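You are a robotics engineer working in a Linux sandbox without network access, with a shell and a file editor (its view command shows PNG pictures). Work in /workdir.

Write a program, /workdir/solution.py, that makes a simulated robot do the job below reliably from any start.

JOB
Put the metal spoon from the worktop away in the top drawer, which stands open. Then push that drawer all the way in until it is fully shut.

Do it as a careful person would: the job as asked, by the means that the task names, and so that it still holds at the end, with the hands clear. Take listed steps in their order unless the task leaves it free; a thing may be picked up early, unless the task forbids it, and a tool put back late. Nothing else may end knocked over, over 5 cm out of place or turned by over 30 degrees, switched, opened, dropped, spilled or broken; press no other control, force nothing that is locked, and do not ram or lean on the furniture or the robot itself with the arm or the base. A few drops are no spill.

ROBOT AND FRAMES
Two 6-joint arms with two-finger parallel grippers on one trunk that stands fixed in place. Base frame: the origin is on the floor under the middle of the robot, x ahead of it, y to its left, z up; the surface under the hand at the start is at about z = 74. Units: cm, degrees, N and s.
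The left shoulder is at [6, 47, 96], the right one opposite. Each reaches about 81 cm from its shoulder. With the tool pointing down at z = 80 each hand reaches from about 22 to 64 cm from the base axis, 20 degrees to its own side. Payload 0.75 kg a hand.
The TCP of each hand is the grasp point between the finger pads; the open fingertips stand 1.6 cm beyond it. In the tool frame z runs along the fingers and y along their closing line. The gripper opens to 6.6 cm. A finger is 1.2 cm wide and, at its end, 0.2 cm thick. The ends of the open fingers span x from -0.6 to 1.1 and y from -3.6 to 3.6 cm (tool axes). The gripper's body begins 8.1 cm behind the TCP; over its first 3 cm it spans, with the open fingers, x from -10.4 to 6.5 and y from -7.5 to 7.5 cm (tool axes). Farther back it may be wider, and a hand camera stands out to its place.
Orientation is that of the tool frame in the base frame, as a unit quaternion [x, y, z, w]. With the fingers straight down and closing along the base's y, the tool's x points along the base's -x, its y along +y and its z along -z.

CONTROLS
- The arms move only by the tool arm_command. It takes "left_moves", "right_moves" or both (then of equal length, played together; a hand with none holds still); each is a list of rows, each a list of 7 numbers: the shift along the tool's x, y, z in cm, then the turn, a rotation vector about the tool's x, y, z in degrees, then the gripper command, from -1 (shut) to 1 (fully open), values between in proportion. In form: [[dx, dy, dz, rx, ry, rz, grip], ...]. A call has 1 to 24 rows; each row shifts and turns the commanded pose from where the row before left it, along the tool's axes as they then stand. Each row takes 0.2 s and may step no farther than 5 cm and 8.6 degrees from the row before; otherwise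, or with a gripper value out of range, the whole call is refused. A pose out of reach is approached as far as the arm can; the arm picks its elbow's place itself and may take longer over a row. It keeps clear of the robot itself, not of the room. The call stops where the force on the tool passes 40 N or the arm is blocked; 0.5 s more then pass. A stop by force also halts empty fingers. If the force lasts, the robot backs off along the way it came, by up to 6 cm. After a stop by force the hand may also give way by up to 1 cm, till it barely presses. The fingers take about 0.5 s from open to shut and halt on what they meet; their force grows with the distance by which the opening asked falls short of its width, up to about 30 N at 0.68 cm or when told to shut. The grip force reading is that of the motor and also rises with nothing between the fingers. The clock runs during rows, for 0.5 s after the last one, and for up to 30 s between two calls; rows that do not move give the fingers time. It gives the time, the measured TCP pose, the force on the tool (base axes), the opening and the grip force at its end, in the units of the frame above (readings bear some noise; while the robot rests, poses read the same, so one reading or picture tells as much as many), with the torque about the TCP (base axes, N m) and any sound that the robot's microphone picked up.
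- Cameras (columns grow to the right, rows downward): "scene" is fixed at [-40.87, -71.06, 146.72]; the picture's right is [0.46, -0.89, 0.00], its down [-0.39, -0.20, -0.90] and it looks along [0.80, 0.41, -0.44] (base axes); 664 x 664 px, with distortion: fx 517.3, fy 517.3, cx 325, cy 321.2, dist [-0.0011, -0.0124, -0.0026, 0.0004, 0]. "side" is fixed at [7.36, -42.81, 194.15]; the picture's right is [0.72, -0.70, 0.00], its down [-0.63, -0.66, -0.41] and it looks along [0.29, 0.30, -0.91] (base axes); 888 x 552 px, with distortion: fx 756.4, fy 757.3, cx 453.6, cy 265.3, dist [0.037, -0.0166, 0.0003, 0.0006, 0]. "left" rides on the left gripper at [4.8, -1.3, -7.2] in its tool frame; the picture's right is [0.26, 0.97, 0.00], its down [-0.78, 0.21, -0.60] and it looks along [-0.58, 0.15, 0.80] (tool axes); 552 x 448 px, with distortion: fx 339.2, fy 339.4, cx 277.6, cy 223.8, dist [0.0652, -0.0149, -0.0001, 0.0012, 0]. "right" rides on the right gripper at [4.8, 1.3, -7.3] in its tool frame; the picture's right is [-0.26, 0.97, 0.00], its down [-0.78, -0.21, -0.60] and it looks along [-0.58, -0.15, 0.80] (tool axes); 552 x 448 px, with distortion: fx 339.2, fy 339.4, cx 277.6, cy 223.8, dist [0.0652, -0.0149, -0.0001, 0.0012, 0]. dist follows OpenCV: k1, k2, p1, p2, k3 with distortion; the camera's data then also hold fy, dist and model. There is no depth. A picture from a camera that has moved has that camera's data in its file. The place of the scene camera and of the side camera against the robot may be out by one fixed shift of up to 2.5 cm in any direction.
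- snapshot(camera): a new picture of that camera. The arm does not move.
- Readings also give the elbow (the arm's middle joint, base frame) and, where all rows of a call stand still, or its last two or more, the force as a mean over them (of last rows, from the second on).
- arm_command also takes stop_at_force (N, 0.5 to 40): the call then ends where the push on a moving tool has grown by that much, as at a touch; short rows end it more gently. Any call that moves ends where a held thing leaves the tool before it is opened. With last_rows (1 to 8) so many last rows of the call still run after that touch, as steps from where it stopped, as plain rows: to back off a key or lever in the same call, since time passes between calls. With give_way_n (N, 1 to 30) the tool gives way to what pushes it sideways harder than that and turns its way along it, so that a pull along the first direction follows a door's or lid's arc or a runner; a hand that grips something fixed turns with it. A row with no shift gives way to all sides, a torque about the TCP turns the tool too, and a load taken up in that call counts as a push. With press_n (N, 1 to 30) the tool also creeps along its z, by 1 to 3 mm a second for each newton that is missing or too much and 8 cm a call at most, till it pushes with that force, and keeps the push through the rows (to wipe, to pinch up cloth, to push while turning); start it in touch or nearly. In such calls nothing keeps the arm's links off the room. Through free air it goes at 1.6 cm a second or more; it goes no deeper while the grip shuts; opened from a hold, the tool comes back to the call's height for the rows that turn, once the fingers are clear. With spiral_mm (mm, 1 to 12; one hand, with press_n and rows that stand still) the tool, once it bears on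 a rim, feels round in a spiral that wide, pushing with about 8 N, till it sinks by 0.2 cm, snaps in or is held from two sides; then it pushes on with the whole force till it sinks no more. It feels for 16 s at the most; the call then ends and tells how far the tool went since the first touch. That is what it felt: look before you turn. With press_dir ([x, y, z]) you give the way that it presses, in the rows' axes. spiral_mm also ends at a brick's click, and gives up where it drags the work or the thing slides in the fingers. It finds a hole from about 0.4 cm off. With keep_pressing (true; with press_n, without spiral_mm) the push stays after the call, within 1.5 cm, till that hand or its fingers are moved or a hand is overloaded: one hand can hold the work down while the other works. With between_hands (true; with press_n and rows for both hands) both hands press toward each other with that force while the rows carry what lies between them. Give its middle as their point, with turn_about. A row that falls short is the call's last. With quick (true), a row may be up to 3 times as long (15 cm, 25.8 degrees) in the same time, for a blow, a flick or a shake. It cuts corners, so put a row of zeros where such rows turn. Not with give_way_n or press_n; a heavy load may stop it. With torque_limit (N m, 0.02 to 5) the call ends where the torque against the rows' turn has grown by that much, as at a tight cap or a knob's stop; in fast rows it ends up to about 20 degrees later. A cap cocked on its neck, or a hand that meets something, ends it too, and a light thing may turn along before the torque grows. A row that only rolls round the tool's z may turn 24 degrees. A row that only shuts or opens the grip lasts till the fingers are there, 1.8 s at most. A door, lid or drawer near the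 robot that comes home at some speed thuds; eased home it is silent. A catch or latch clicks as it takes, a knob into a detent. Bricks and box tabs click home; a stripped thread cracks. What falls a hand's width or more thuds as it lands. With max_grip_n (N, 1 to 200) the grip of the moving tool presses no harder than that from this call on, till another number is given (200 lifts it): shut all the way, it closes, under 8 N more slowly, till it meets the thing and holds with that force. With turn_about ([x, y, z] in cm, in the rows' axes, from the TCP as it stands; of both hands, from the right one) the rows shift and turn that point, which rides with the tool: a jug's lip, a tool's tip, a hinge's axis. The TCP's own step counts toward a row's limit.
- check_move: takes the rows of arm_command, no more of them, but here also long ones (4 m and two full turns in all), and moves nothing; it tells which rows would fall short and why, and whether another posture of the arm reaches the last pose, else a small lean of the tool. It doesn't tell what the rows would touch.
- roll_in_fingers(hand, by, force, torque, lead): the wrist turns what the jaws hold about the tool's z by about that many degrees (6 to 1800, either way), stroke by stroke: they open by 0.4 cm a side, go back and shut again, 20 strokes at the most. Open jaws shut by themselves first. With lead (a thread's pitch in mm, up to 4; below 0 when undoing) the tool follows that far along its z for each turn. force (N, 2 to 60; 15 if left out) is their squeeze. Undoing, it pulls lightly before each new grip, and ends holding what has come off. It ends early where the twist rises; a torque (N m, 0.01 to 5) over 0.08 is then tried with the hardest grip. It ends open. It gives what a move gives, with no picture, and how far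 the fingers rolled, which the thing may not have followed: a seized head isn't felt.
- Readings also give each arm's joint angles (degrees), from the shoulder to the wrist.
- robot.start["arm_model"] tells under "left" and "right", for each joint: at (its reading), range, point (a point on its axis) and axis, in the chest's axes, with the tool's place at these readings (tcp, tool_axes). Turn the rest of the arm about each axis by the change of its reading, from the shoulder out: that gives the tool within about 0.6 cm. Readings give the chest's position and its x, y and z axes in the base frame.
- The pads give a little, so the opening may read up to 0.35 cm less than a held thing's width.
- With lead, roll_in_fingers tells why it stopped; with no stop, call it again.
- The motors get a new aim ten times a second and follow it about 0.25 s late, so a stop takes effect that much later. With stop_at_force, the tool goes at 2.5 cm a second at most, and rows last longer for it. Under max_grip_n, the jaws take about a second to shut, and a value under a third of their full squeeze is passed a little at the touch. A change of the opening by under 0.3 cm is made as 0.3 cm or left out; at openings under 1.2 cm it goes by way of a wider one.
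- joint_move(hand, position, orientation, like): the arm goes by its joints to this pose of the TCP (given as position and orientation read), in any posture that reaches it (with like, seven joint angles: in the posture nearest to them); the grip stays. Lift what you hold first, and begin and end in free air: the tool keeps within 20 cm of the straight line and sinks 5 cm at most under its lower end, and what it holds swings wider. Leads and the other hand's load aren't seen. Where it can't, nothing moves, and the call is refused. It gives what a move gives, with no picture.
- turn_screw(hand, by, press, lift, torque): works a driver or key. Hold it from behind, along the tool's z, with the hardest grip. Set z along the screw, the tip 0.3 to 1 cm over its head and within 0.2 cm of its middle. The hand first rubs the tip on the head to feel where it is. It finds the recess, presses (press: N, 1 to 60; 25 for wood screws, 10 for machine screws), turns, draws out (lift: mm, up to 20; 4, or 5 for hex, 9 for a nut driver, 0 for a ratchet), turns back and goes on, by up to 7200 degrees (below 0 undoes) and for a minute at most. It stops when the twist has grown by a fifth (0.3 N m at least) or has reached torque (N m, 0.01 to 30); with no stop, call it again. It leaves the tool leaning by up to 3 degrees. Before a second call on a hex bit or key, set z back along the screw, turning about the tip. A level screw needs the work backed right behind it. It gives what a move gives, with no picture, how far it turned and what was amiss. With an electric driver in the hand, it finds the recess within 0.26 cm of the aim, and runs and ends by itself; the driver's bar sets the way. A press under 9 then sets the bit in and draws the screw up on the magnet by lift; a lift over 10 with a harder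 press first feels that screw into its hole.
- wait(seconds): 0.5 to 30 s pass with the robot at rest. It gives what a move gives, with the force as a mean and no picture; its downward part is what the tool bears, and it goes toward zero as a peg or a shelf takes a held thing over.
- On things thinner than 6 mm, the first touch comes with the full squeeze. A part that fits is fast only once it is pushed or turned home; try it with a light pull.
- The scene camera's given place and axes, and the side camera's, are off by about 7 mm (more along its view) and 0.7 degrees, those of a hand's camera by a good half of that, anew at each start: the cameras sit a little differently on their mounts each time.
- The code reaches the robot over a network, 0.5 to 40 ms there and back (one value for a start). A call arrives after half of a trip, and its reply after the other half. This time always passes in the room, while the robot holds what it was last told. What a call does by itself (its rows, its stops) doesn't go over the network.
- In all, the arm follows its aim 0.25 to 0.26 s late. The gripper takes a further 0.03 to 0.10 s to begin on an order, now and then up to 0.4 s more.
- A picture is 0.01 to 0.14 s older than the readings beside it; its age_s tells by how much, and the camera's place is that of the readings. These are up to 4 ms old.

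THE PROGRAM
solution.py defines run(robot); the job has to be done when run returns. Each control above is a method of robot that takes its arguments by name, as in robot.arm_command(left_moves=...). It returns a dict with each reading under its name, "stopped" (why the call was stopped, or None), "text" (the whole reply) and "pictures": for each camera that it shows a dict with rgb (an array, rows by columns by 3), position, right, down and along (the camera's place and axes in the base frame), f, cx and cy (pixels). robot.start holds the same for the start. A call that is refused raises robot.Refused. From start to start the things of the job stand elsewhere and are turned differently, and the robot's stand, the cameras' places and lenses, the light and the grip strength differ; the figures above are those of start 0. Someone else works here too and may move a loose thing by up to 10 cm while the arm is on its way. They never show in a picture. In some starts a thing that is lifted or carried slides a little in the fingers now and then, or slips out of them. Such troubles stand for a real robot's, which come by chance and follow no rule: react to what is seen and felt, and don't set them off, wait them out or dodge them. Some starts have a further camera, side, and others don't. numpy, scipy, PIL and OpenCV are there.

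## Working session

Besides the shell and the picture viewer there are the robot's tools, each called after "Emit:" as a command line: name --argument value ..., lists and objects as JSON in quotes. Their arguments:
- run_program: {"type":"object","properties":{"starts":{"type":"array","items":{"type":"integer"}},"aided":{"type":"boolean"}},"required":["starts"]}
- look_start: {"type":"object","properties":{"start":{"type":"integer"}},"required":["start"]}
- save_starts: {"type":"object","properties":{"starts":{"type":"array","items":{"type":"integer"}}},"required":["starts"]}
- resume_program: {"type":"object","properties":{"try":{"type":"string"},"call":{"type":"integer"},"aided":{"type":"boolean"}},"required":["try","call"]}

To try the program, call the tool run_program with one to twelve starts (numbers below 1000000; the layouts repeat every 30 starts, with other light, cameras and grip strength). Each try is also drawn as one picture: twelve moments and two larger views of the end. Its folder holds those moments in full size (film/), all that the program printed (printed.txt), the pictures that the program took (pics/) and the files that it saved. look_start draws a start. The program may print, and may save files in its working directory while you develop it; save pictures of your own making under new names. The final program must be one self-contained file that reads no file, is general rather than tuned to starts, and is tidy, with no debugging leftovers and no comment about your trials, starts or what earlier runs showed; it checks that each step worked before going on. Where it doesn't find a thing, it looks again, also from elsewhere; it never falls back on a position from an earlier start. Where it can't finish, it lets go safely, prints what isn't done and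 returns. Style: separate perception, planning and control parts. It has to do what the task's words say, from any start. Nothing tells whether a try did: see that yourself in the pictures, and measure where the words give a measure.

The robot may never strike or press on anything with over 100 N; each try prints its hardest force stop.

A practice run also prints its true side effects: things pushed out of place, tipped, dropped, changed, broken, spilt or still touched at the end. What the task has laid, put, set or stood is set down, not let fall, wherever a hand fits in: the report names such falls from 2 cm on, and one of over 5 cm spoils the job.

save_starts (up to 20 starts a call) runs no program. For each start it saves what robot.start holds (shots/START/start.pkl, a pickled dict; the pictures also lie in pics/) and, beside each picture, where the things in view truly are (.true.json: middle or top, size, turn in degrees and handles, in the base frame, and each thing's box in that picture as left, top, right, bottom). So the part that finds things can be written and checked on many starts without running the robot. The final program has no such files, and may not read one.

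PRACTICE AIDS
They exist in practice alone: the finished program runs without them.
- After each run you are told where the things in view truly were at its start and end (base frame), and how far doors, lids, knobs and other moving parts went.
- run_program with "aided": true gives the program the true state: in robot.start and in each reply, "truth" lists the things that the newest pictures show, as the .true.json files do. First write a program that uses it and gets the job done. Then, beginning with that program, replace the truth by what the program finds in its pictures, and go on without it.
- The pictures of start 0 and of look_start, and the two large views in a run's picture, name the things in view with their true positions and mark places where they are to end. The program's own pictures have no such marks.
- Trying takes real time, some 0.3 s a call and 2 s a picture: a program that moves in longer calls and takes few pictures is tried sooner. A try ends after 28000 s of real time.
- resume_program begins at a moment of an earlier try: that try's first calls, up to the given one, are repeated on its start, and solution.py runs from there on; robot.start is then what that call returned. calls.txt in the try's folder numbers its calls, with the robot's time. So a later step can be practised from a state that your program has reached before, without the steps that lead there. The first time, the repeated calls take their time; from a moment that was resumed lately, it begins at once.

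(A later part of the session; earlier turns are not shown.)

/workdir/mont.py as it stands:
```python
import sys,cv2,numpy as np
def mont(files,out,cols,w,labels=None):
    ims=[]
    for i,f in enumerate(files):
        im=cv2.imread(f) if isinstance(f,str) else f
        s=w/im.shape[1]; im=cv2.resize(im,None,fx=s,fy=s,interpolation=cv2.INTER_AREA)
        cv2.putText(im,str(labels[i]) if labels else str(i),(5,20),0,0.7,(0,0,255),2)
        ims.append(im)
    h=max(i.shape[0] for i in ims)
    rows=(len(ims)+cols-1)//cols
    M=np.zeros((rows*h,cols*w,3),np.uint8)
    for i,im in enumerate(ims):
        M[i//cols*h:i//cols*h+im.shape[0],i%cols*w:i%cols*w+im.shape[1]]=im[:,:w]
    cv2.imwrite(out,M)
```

View /workdir/v/scene0.png

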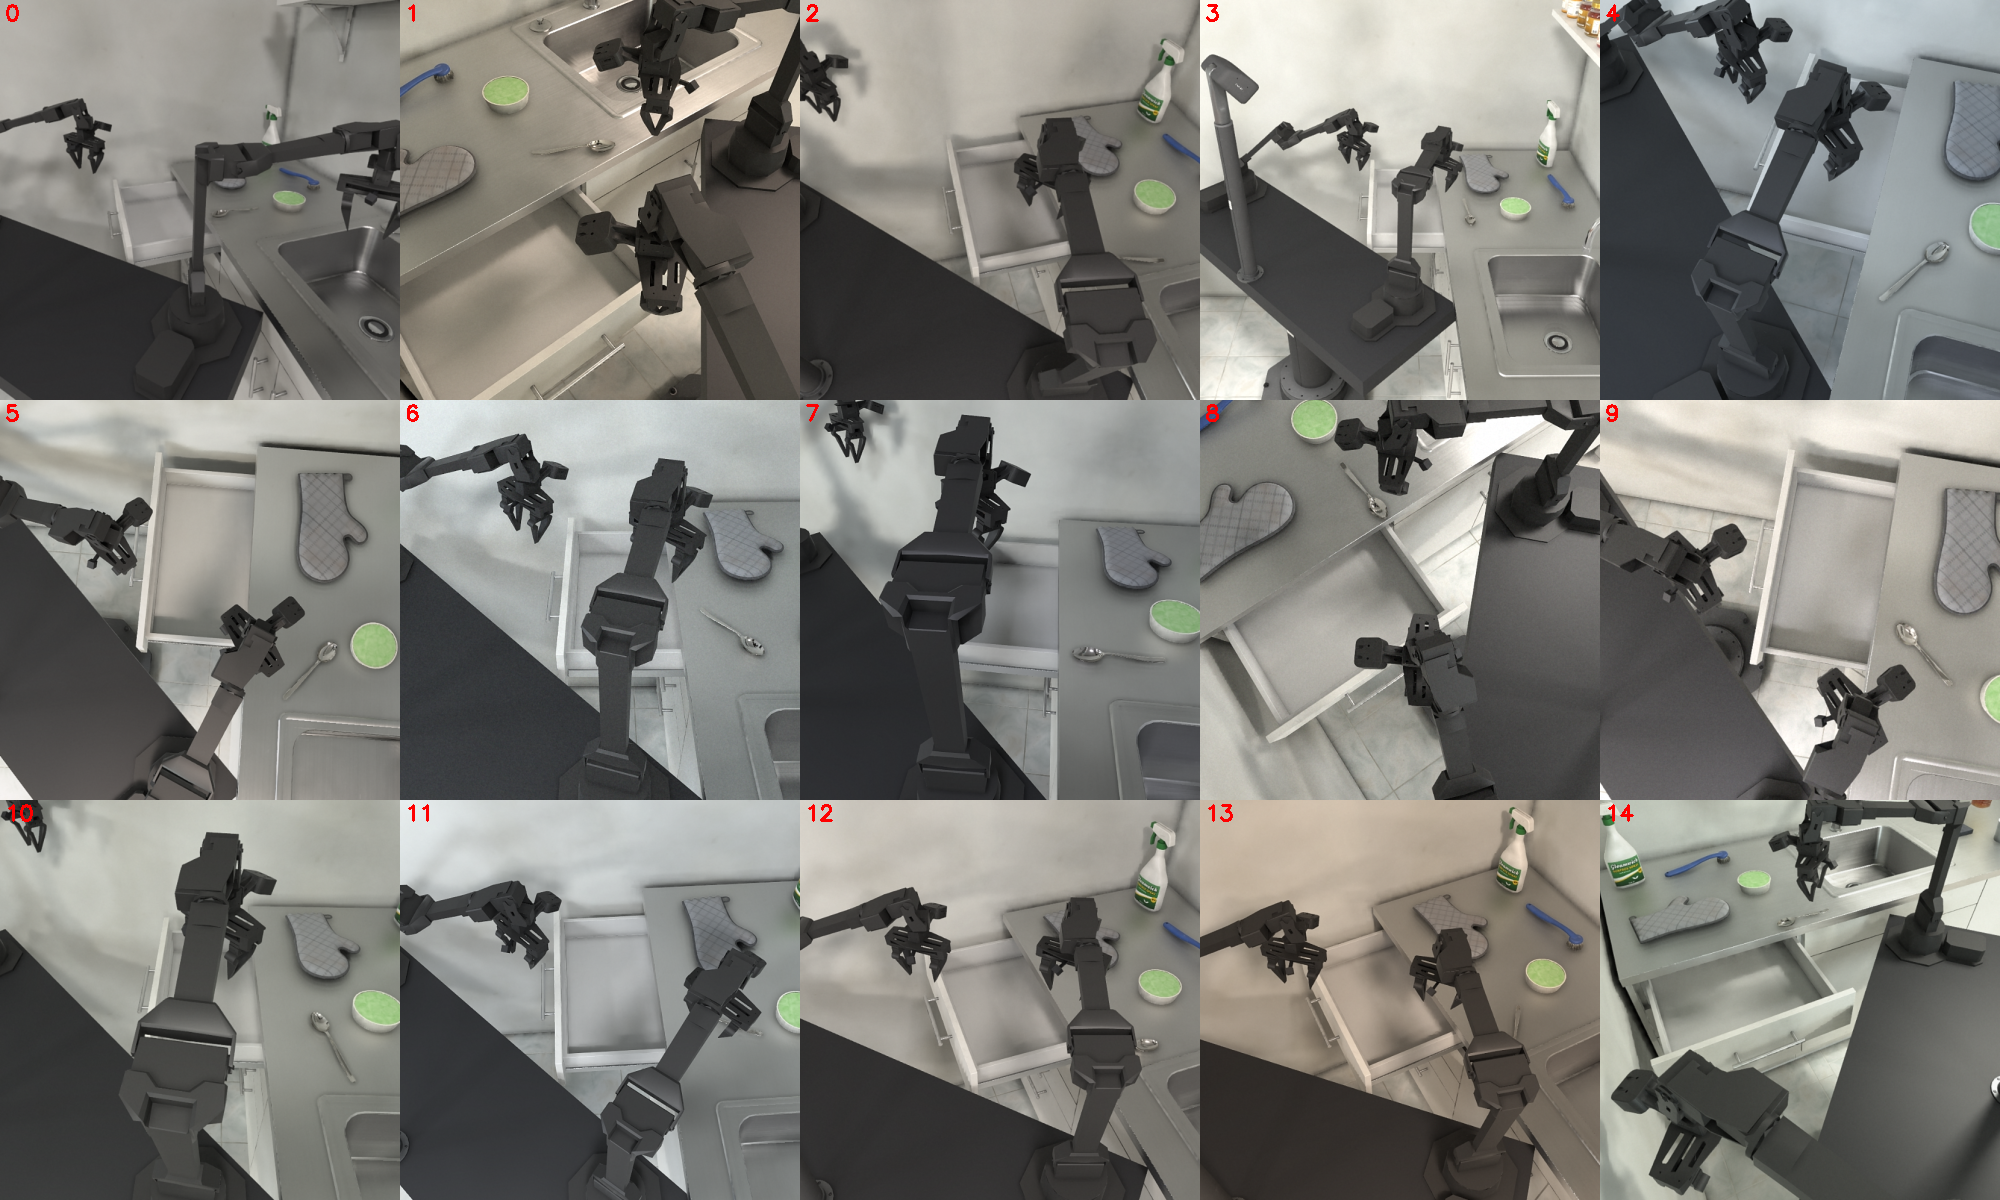

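View /workdir/v/side0.png

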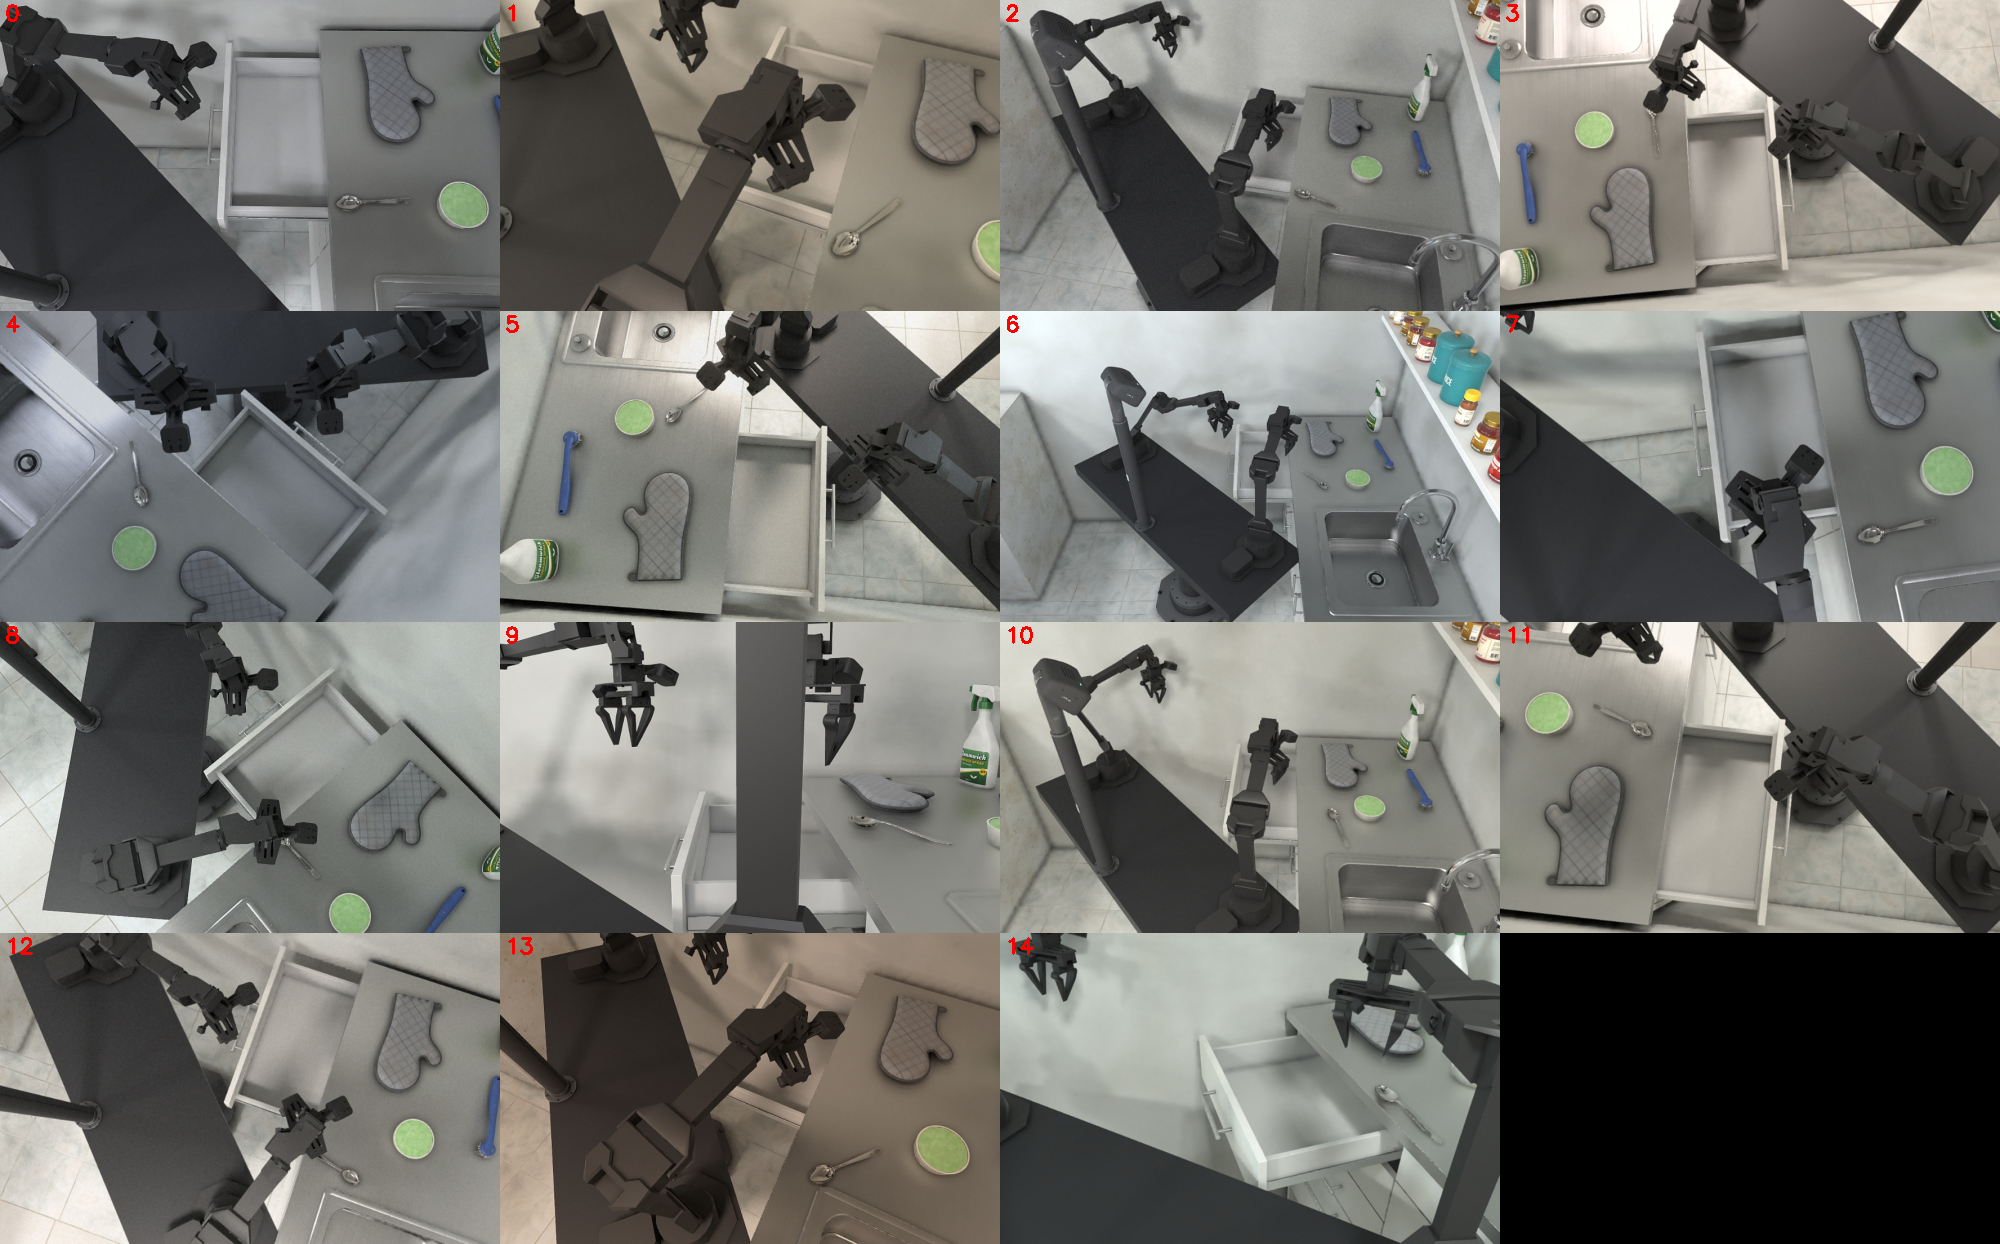

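```bash
cd /workdir; python3 -c "
from mont import *
for cam in ['left','right']:
    r=list(range(30))
    mont([f'shots/{n}/pics/000_{cam}.png' for n in r],f'v/{cam}0.png',6,330,r)
import pickle
for n in range(30):
    s=pickle.load(open(f'shots/{n}/start.pkl','rb'))
    print(n,[(c,p['rgb'].shape[:2],p['f'],p['model']) for c,p in s['pictures'].items()], s['pictures']['right']['dist'])
"
```

```text
0 [('scene', (664, 664), 517.3, 'radial'), ('right', (448, 552), 339.2, 'radial'), ('left', (448, 552), 339.2, 'radial'), ('side', (552, 888), 756.4, 'radial')] [ 0.0652 -0.0149 -0.0001  0.0012  0.    ]
1 [('scene', (664, 664), 817.8, 'radial'), ('right', (448, 552), 339.2, 'radial'), ('left', (448, 552), 339.2, 'radial'), ('side', (552, 888), 722.8, 'radial')] [ 0.0652 -0.0149 -0.0001  0.0012  0.    ]
2 [('scene', (664, 664), 558.5, 'radial'), ('right', (448, 552), 339.2, 'radial'), ('left', (448, 552), 339.2, 'radial'), ('side', (552, 888), 756.4, 'radial')] [ 0.0652 -0.0149 -0.0001  0.0012  0.    ]
3 [('scene', (664, 664), 914.1, 'radial'), ('right', (448, 552), 339.2, 'radial'), ('left', (448, 552), 339.2, 'radial'), ('side', (552, 888), 756.4, 'radial')] [ 0.0652 -0.0149 -0.0001  0.0012  0.    ]
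4 [('scene', (664, 664), 914.1, 'radial'), ('right', (448, 552), 339.2, 'radial'), ('left', (448, 552), 339.2, 'radial'), ('side', (552, 888), 600.1, 'radial')] [ 0.0652 -0.0149 -0.0001  0.0012  0.    ]
5 [('scene', (664, 664), 850.5, 'radial'), ('right', (448, 552), 339.2, 'radial'), ('left', (448, 552), 339.2, 'radial'), ('side', (552, 888), 586.2, 'radial')] [ 0.0652 -0.0149 -0.0001  0.0012  0.    ]
6 [('scene', (664, 664), 861.3, 'radial'), ('right', (448, 552), 339.2, 'radial'), ('left', (448, 552), 339.2, 'radial'), ('side', (552, 888), 756.4, 'radial')] [ 0.0652 -0.0149 -0.0001  0.0012  0.    ]
7 [('scene', (664, 664), 644.1, 'radial'), ('right', (448, 552), 339.2, 'radial'), ('left', (448, 552), 339.2, 'radial'), ('side', (552, 888), 756.4, 'radial')] [ 0.0652 -0.0149 -0.0001  0.0012  0.    ]
8 [('scene', (664, 664), 706.4, 'radial'), ('right', (448, 552), 339.2, 'radial'), ('left', (448, 552), 339.2, 'radial'), ('side', (552, 888), 756.4, 'radial')] [ 0.0652 -0.0149 -0.0001  0.0012  0.    ]
9 [('scene', (664, 664), 680.1, 'radial'), ('right', (448, 552), 339.2, 'radial'), ('left', (448, 552), 339.2, 'radial'), ('side', (552, 888), 748.8, 'radial')] [ 0.0652 -0.0149 -0.0001  0.0012  0.    ]
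10 [('scene', (664, 664), 628.3, 'radial'), ('right', (448, 552), 339.2, 'radial'), ('left', (448, 552), 339.2, 'radial'), ('side', (552, 888), 756.4, 'radial')] [ 0.0652 -0.0149 -0.0001  0.0012  0.    ]
11 [('scene', (664, 664), 795.0, 'radial'), ('right', (448, 552), 339.2, 'radial'), ('left', (448, 552), 339.2, 'radial'), ('side', (552, 888), 659.6, 'radial')] [ 0.0652 -0.0149 -0.0001  0.0012  0.    ]
12 [('scene', (664, 664), 799.0, 'radial'), ('right', (448, 552), 339.2, 'radial'), ('left', (448, 552), 339.2, 'radial'), ('side', (552, 888), 756.4, 'radial')] [ 0.0652 -0.0149 -0.0001  0.0012  0.    ]
13 [('scene', (664, 664), 770.5, 'radial'), ('right', (448, 552), 339.2, 'radial'), ('left', (448, 552), 339.2, 'radial'), ('side', (552, 888), 591.9, 'radial')] [ 0.0652 -0.0149 -0.0001  0.0012  0.    ]
14 [('scene', (664, 664), 619.9, 'radial'), ('right', (448, 552), 339.2, 'radial'), ('left', (448, 552), 339.2, 'radial'), ('side', (552, 888), 756.4, 'radial')] [ 0.0652 -0.0149 -0.0001  0.0012  0.    ]
15 [('scene', (664, 664), 846.6, 'radial'), ('right', (448, 552), 339.2, 'radial'), ('left', (448, 552), 339.2, 'radial'), ('side', (552, 888), 627.0, 'radial')] [ 0.0652 -0.0149 -0.0001  0.0012  0.    ]
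16 [('scene', (664, 664), 914.1, 'radial'), ('right', (448, 552), 339.2, 'radial'), ('left', (448, 552), 339.2, 'radial'), ('side', (552, 888), 756.4, 'radial')] [ 0.0652 -0.0149 -0.0001  0.0012  0.    ]
17 [('scene', (664, 664), 914.1, 'radial'), ('right', (448, 552), 339.2, 'radial'), ('left', (448, 552), 339.2, 'radial'), ('side', (552, 888), 746.3, 'radial')] [ 0.0652 -0.0149 -0.0001  0.0012  0.    ]
18 [('scene', (664, 664), 914.1, 'radial'), ('right', (448, 552), 339.2, 'radial'), ('left', (448, 552), 339.2, 'radial'), ('side', (552, 888), 756.4, 'radial')] [ 0.0652 -0.0149 -0.0001  0.0012  0.    ]
19 [('scene', (664, 664), 914.1, 'radial'), ('right', (448, 552), 339.2, 'radial'), ('left', (448, 552), 339.2, 'radial'), ('side', (552, 888), 756.4, 'radial')] [ 0.0652 -0.0149 -0.0001  0.0012  0.    ]
20 [('scene', (664, 664), 909.6, 'radial'), ('right', (448, 552), 339.2, 'radial'), ('left', (448, 552), 339.2, 'radial'), ('side', (552, 888), 756.4, 'radial')] [ 0.0652 -0.0149 -0.0001  0.0012  0.    ]
21 [('scene', (664, 664), 914.1, 'radial'), ('right', (448, 552), 339.2, 'radial'), ('left', (448, 552), 339.2, 'radial'), ('side', (552, 888), 756.4, 'radial')] [ 0.0652 -0.0149 -0.0001  0.0012  0.    ]
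22 [('scene', (664, 664), 574.2, 'radial'), ('right', (448, 552), 339.2, 'radial'), ('left', (448, 552), 339.2, 'radial'), ('side', (552, 888), 602.0, 'radial')] [ 0.0652 -0.0149 -0.0001  0.0012  0.    ]
23 [('scene', (664, 664), 589.4, 'radial'), ('right', (448, 552), 339.2, 'radial'), ('left', (448, 552), 339.2, 'radial'), ('side', (552, 888), 756.4, 'radial')] [ 0.0652 -0.0149 -0.0001  0.0012  0.    ]
24 [('scene', (664, 664), 712.0, 'radial'), ('right', (448, 552), 339.2, 'radial'), ('left', (448, 552), 339.2, 'radial'), ('side', (552, 888), 756.4, 'radial')] [ 0.0652 -0.0149 -0.0001  0.0012  0.    ]
25 [('scene', (664, 664), 696.9, 'radial'), ('right', (448, 552), 339.2, 'radial'), ('left', (448, 552), 339.2, 'radial'), ('side', (552, 888), 656.8, 'radial')] [ 0.0652 -0.0149 -0.0001  0.0012  0.    ]
26 [('scene', (664, 664), 628.1, 'radial'), ('right', (448, 552), 339.2, 'radial'), ('left', (448, 552), 339.2, 'radial'), ('side', (552, 888), 756.4, 'radial')] [ 0.0652 -0.0149 -0.0001  0.0012  0.    ]
27 [('scene', (664, 664), 610.3, 'radial'), ('right', (448, 552), 339.2, 'radial'), ('left', (448, 552), 339.2, 'radial'), ('side', (552, 888), 756.4, 'radial')] [ 0.0652 -0.0149 -0.0001  0.0012  0.    ]
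28 [('scene', (664, 664), 853.6, 'radial'), ('right', (448, 552), 339.2, 'radial'), ('left', (448, 552), 339.2, 'radial'), ('side', (552, 888), 550.8, 'radial')] [ 0.0652 -0.0149 -0.0001  0.0012  0.    ]
29 [('scene', (664, 664), 914.1, 'radial'), ('right', (448, 552), 339.2, 'radial'), ('left', (448, 552), 339.2, 'radial'), ('side', (552, 888), 702.8, 'radial')] [ 0.0652 -0.0149 -0.0001  0.0012  0.    ]
```

View /workdir/v/scene15.png

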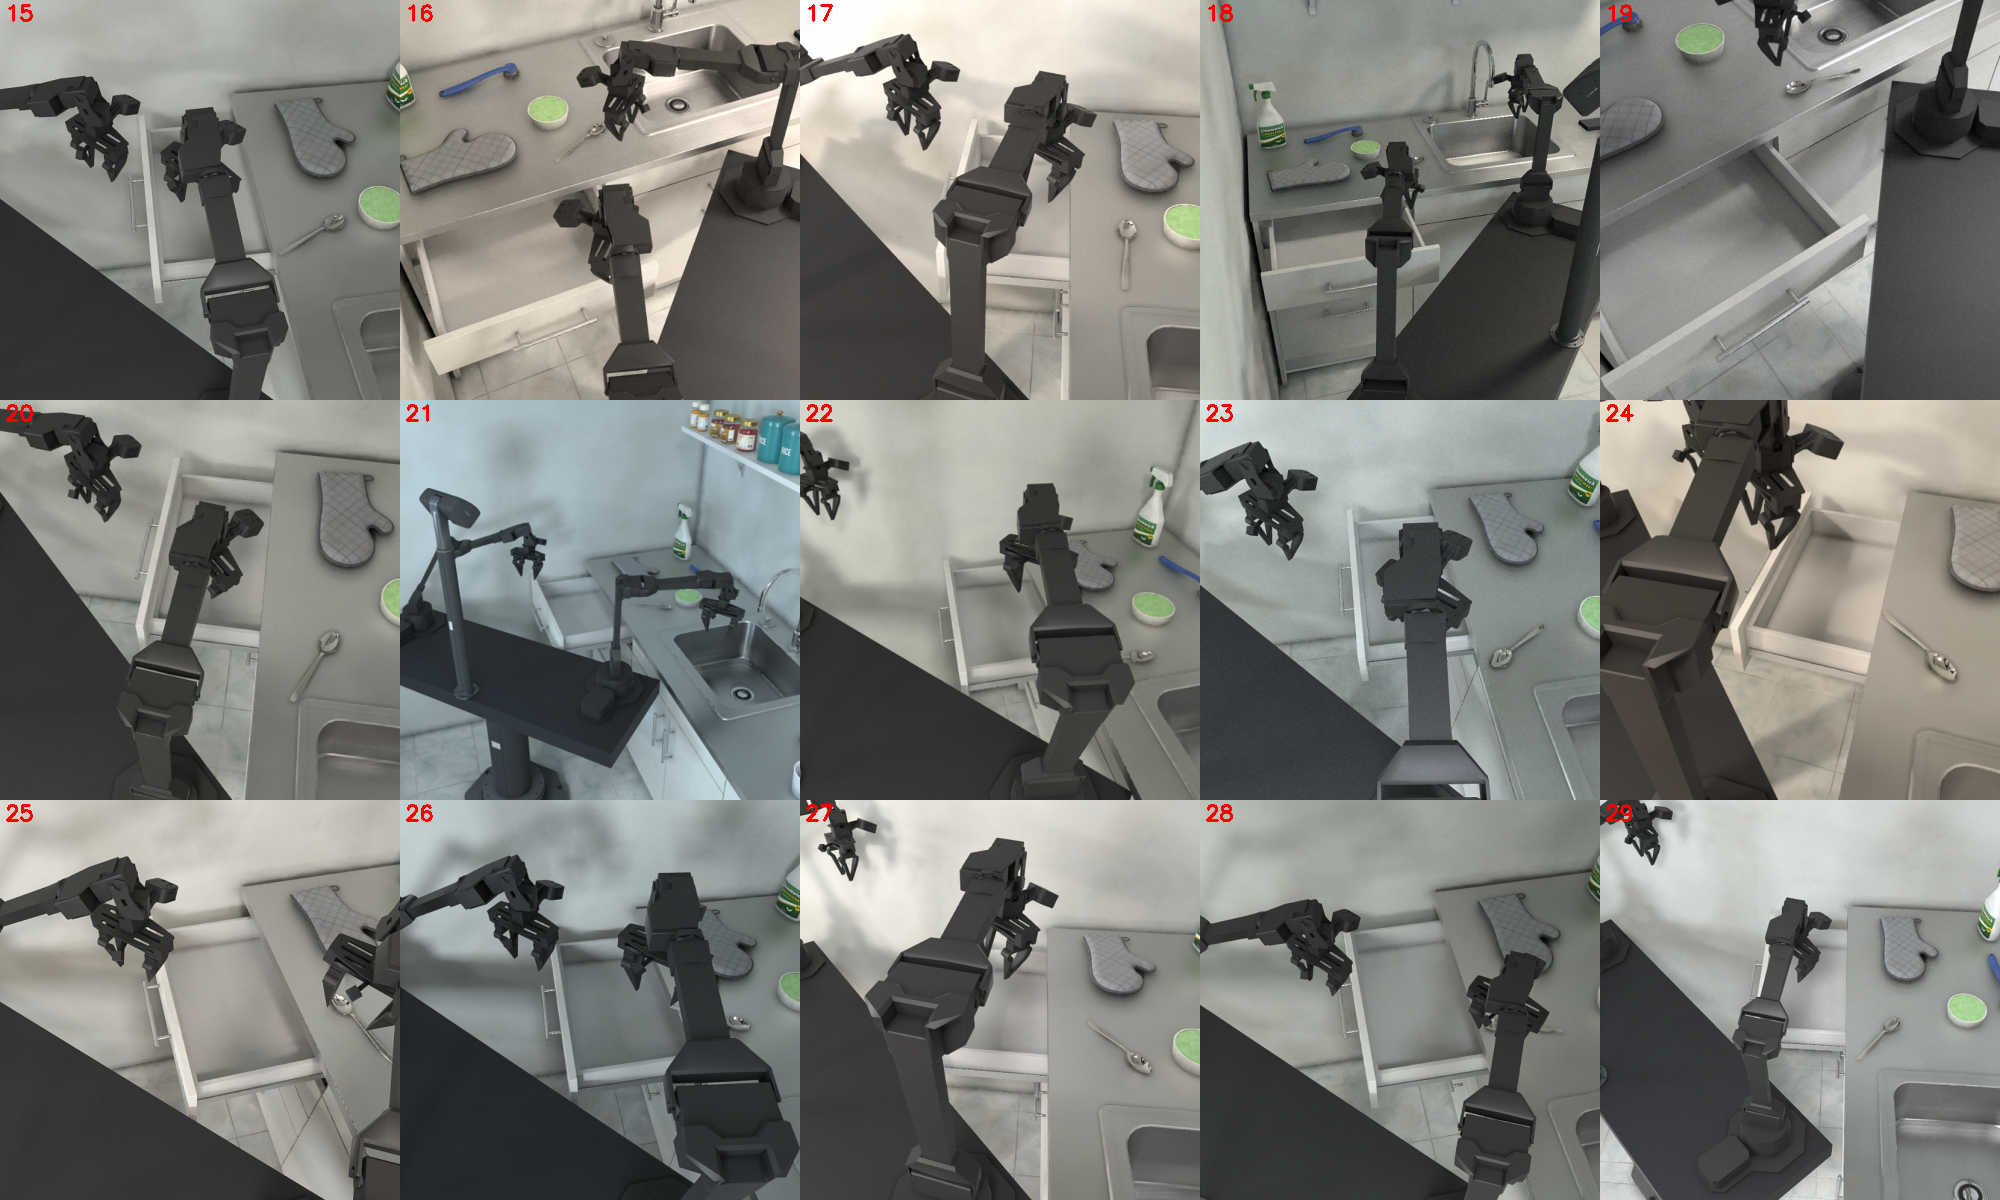

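View /workdir/v/right0.png

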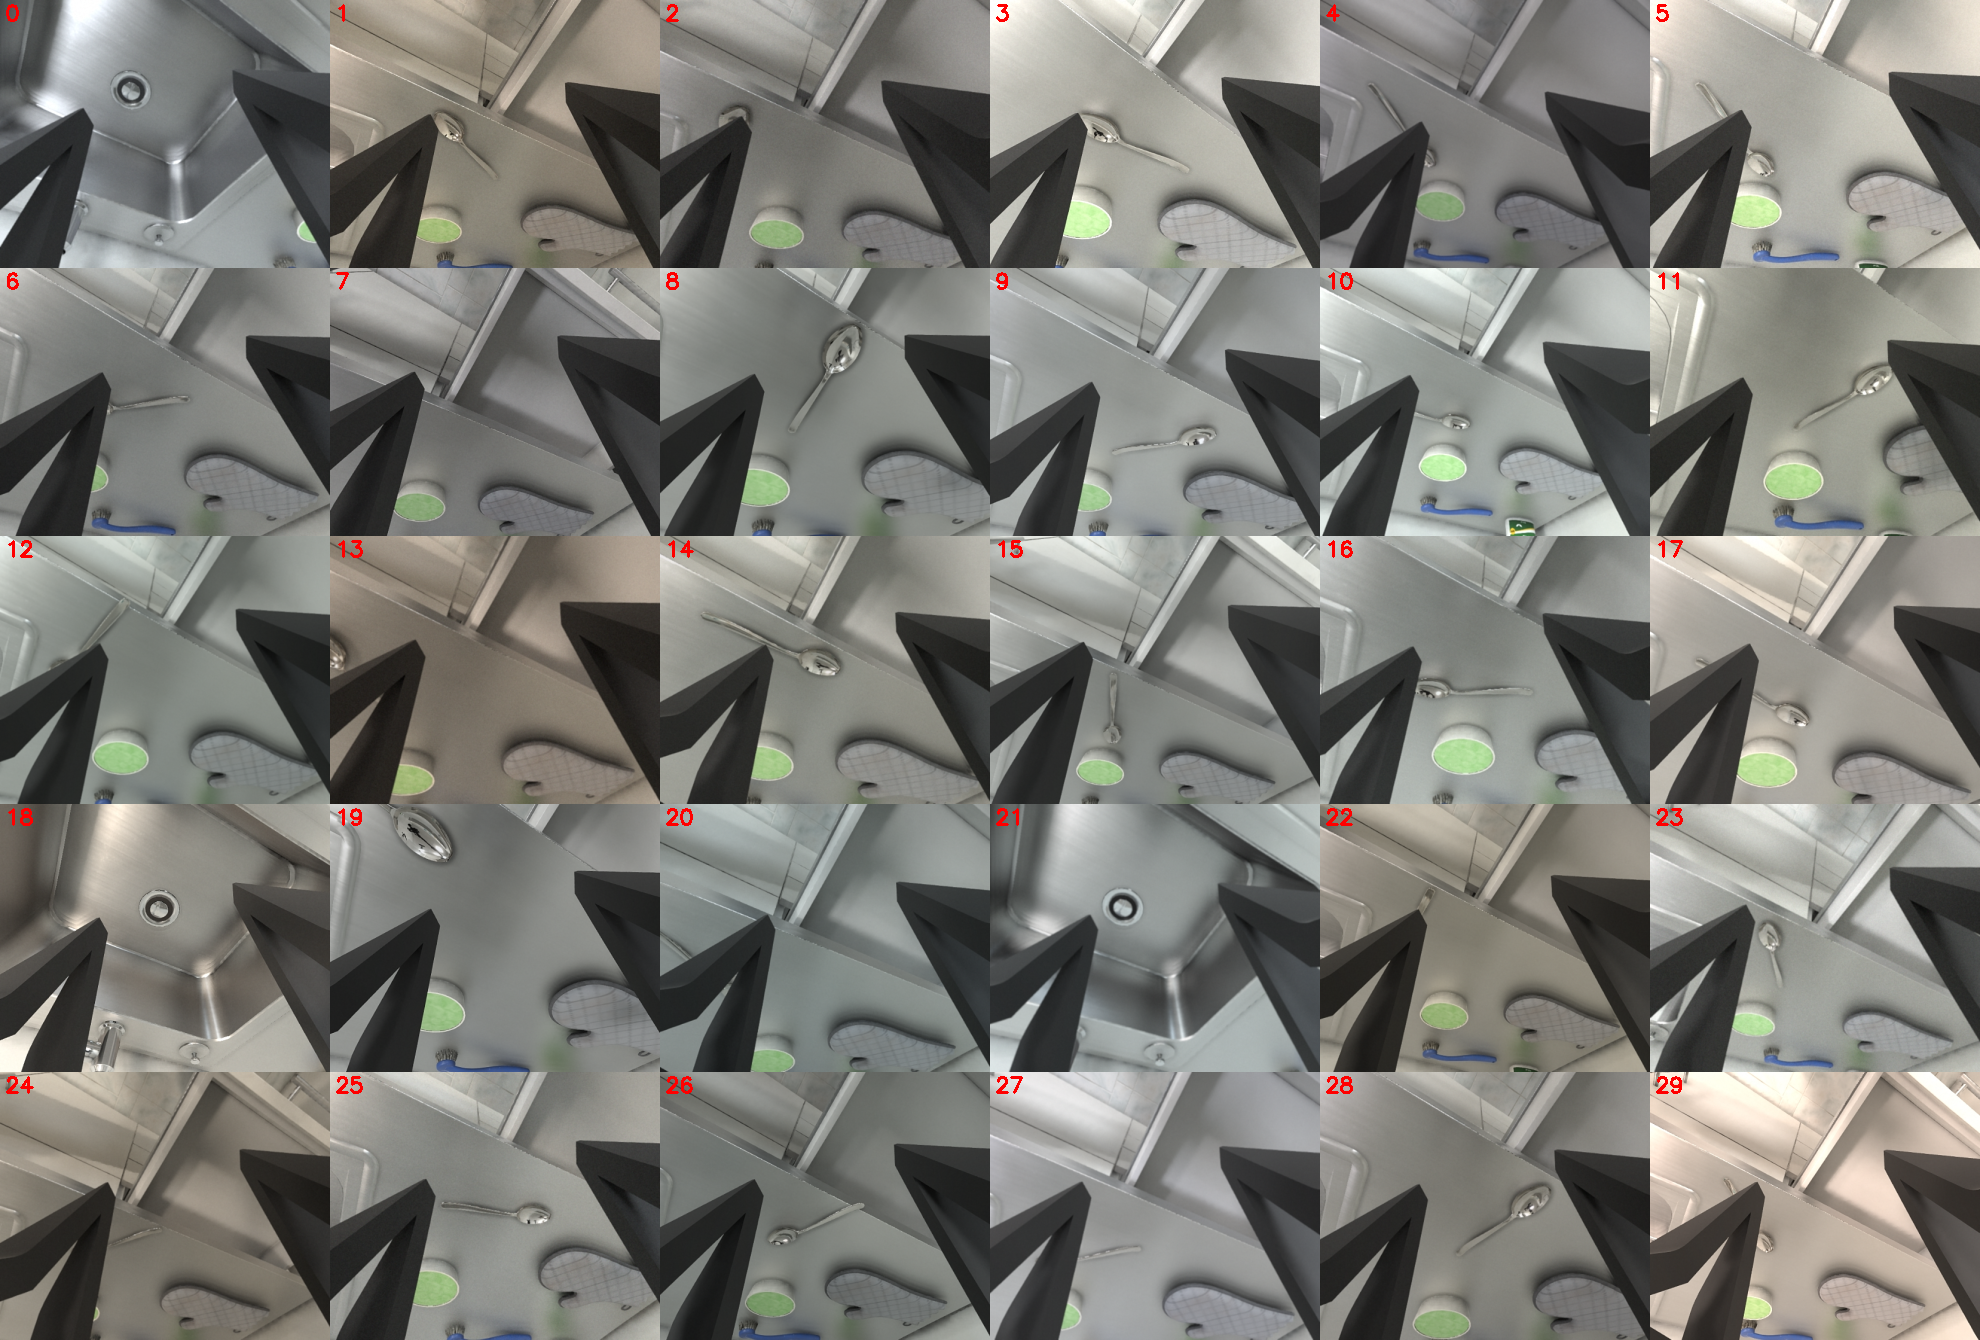

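```bash
cd /workdir; mkdir -p dev; cat > dev/base.py <<'E'
import numpy as np, pickle, time
from scipy.spatial.transform import Rotation as Rot
np.set_printoptions(precision=2, suppress=True, linewidth=200)

def down(yaw_deg):
    """tool down; camera looks toward heading yaw"""
    a=np.radians(yaw_deg)
    x=-np.array([np.cos(a),np.sin(a),0]); z=np.array([0,0,-1.])
    return np.column_stack([x,np.cross(z,x),z])

class Arm:
    def __init__(s,robot,side,log):
        s.r=robot; s.side=side; s.grip=1.0; s.last=robot.start; s.log=log
    @property
    def p(s): return np.array(s.last[s.side+'_position'],float)
    @property
    def R(s): return Rot.from_quat(s.last[s.side+'_orientation']).as_matrix()
    def show(s,tag):
        l=s.last; k=s.side+'_'
        print(f"{tag:14s} t={l['clock']:.1f} p={s.p} z={s.R[:,2]} F={l[k+'force']} T={l[k+'wrist_torque']} w={l[k+'gripper_width']} ff={l[k+'finger_force']} q={l[k+'joint angles']} stop={l['stopped']} pics={list(l.get('pictures',{}))}")
        s.log.append((tag,{a:b for a,b in l.items() if a!='pictures'},dict(l.get('pictures',{}))))
    def rows(s,p,R,step=3.0,turn=7.0):
        p0,R0=s.p,s.R
        rv=Rot.from_matrix(R0.T@R).as_rotvec()
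        n=int(max(1,np.ceil(np.linalg.norm(p-p0)/step),np.ceil(np.degrees(np.linalg.norm(rv))/turn)))
        out=[]
        for i in range(n):
            Ri=R0@Rot.from_rotvec(rv*i/n).as_matrix()
            out.append([*map(float,Ri.T@(p-p0)/n),*map(float,np.degrees(rv/n)),s.grip])
        return out
    def send(s,rows,tag='',**kw):
        for i in range(0,len(rows),24):
            t=time.time()
            s.last=s.r.arm_command(**{s.side+'_moves':rows[i:i+24]},**kw)
            s.show(tag)
            if s.last['stopped']: print(s.last['text']); break
    def go(s,p,R=None,step=3.0,tag='go',**kw):
        s.send(s.rows(np.array(p,float),s.R if R is None else R,step),tag,**kw)
    def snap(s,cam,tag=''):
        r=s.r.snapshot(camera=cam)
        s.log.append(('snap '+tag,{a:b for a,b in r.items() if a!='pictures'},dict(r['pictures'])))
        return r
E
cat > dev/e1.py <<'E'
def run(robot):
    log=[]
    try: main(robot,log)
    finally: pickle.dump(log,open('log.pkl','wb'))
def main(robot,log):
    T={t['name']:t for t in (robot.start['truth']['things'] if isinstance(robot.start['truth'],dict) else robot.start['truth'])}
    a=Arm(robot,'right',log)
    sp=T['spoon']; g=np.array(sp['handles'][0]); yaw=(sp['yaw']+90)%180-90
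    a.go(a.p+[0,0,3],tag='up')
    print(a.last['text']); print(a.last.keys())
    a.send([[0,0,0,0,0,0,1]],'zero')
    a.send([[0,0,0,0,0,0,1]],'zero')
    r=a.snap('right'); print(r['text'],r.keys())
    a.go([g[0],g[1],112],down(yaw),tag='hover')
    a.go([g[0],g[1],112],down(yaw),tag='hover2')
    a.snap('right'); a.snap('side')
    for z in (104,98):
        a.go([g[0],g[1],z],down(yaw),tag='z')
        a.snap('right')
    a.grip=0.2
    a.go([g[0],g[1],96],down(yaw),tag='z'); a.snap('right')
    for i in range(12):
        a.send([[0,0,0.25,0,0,0,a.grip]]*2,'step')
        if a.last['right_force'][2]>18: break
    a.snap('right')
    a.send([[0,0,-1,0,0,0,a.grip]]*4,'up')
    a.send([[0,0,0.3,0,0,0,a.grip]]*20,'touch',stop_at_force=5)
    a.send([[0,0,0,0,0,0,a.grip]],'zero')
    a.grip=-1
    a.send([[0,0,0,0,0,0,a.grip]]*4,'close'); a.snap('right')
    a.send([[0,0,-1,0,0,0,a.grip]]*4,'up'); a.snap('right');a.snap('side')
    d=T['top sink unit drawer']; ax=np.array(d['axis']); ax/=np.linalg.norm(ax)
    c=np.array(d['handles'][0])-ax*18
    print(robot.check_move(right_moves=a.rows(np.array([c[0],c[1],79]),down(45),step=30,turn=90)))
    a.go([c[0],c[1],97],down(45),tag='over'); a.snap('right'); a.snap('side')
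    a.go([c[0],c[1],83],down(45),tag='in'); a.snap('right')
    a.send([[0,0,0.3,0,0,0,a.grip]]*24,'touch',stop_at_force=5); a.snap('right'); a.snap('side');a.snap('scene')
    a.grip=0
    a.send([[0,0,0,0,0,0,a.grip]]*4,'open'); a.snap('right')
    a.go([c[0],c[1],105],down(45),tag='out'); a.snap('right')
E
cat dev/base.py dev/e1.py > solution.py
```

```text
(no output)
```

Emit:
run_program --starts '[0]' --aided true

```text
start 0: the program ran to its end; ended at 37 s after 49 calls; force stops 0; side effects: none; picture: runs/003_start0/film.png
truly, at the start (base frame, cm): spoon middle [49.6, -40.2, 91.9], turned 140.0 degrees; top sink unit drawer inside top [58.4, -15.3, 76.8], turned -135.0 degrees; top sink unit drawer middle [53.7, -10.6, 78.7], slid to 32.0 (shut 0.0, open 47.5); plug middle [62.9, -88.7, 92.6], turned -135.0 degrees
truly, at the end (base frame, cm): spoon middle [59.1, -39.9, 91.9], turned 134.0 degrees; top sink unit drawer inside top [58.4, -15.3, 76.8], turned -135.0 degrees; top sink unit drawer middle [53.7, -10.6, 78.7], slid to 32.0 (shut 0.0, open 47.5); oven glove middle [78.7, -24.8, 92.4], turned -130.0 degrees
truly, parts that move: top sink unit drawer slides from 0 (shut) to 475 (open) mm: 320 at the start, 320 to 320 on the way, 320 at the end; tap spout turns from 0 (shut) to 60 (open) degrees: 0 at the start, 0 to 0 on the way, 0 at the end; second sink unit drawer slides from 0 (shut) to 475 (open) mm: 0 at the start, 0 to 0 on the way, 0 at the end
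 -24.8, 92.4], 'size': [29.2, 18.0, 2.8], 'yaw': -130.0, 'tilt': 0, 'foot_top_z': [91.0, 93.8]}, {'name': 'dish brush', 'centre': [89.1, -53.7, 93.0], 'size': [25.0, 5.0, 3.9], 'yaw': -131.0, 'tilt': 0, 'foot_top_z': [91.0, 94.9], 'handles': [[93.3, -48.8, 92.3]]}, {'name': 'second sink unit drawer', 'centre': [76.3, -33.3, 64.2], 'handles': [[59.0, -16.0, 65.9]], 'moves': 'slides', 'axis': [-0.71, 0.71, 0.0], 'now': 0.0, 'shut_open': [0.0, 47.5]}], 'pictures': {}}
over           t=30.7 p=[ 49.52 -10.56  98.59] z=[ 0.04 -0.   -1.  ] F=[-14.4, -12.1, -3.9] T=[0.29, -0.23, 0.01] w=0.0 ff=23.5 q=[40.5, 53.4, 0.0, 18.3, -1.8, 106.5, 5.7] stop=None pics=[]
in             t=32.5 p=[49.02 -6.33 82.78] z=[-0.01 -0.01 -1.  ] F=[-19.9, -21.3, 0.6] T=[-0.18, 0.04, -0.04] w=0.0 ff=23.5 q=[43.5, 63.9, 0.0, 28.3, -0.2, 88.8, -1.6] stop=None pics=[]
touch          t=33.7 p=[49.07 -6.28 82.53] z=[-0.01 -0.01 -1.  ] F=[-17.4, -15.9, -3.6] T=[0.27, -0.35, 0.03] w=0.0 ff=24.0 q=[43.5, 64.1, 0.0, 28.2, -0.2, 88.6, -1.6] stop=stopped in row 3 (right hand): the force on the tool changed by as much as was asked; the commanded pose now lies on the row's line, as far along as the tool got pics=[]
clock: 33.7
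left_position: [28.48, 5.68, 107.7]
left_orientation: [0.0, 1.0, 0.004, -0.004]
left_force: [1.6, -1.3, 0.6]
left_wrist_torque: [0.11, 0.08, 0.02]
left_gripper_width: 6.59
left_finger_force: 0.1
left_joint angles: [61.4, 25.0, 0.0, 51.4, 0.1, 104.2, 61.4]
left_elbow: [14.7, 31.09, 120.7]
right_position: [49.07, -6.28, 82.53]
right_orientation: [-0.383, 0.924, -0.005, -0.007]
right_force: [-17.4, -15.9, -3.6]
right_wrist_torque: [0.27, -0.35, 0.03]
right_gripper_width: 0.0
right_finger_force: 24.0
right_joint angles: [43.5, 64.1, 0.0, 28.2, -0.2, 88.6, -1.6]
right_elbow: [27.5, -26.6, 103.71]
right joints allow a turn about the tool's z of: [170.0, -170.0]
chest position: [-0.0, -0.03, 96.0]
chest axes: [[1.0, 0.0, 0.0], [0.0, 1.0, 0.0], [0.0, 0.0, 1.0]]
stopped in row 3 (right hand): the force on the tool changed by as much as was asked; the commanded pose now lies on the row's line, as far along as the tool got
open           t=35.3 p=[48.9  -6.36 82.27] z=[-0.01 -0.02 -1.  ] F=[-8.5, -8.6, -2.3] T=[0.14, -0.15, 0.03] w=3.29 ff=0.1 q=[43.5, 64.2, 0.0, 28.6, -0.2, 88.6, -1.6] stop=None pics=[]
out            t=36.5 p=[48.72 -6.51 87.85] z=[-0.02 -0.02 -1.  ] F=[-1.0, -0.5, -0.4] T=[-0.23, 0.24, 0.01] w=3.29 ff=0.0 q=[43.5, 66.9, 0.0, 12.5, -0.2, 102.2, -1.6] stop=None pics=[]
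```

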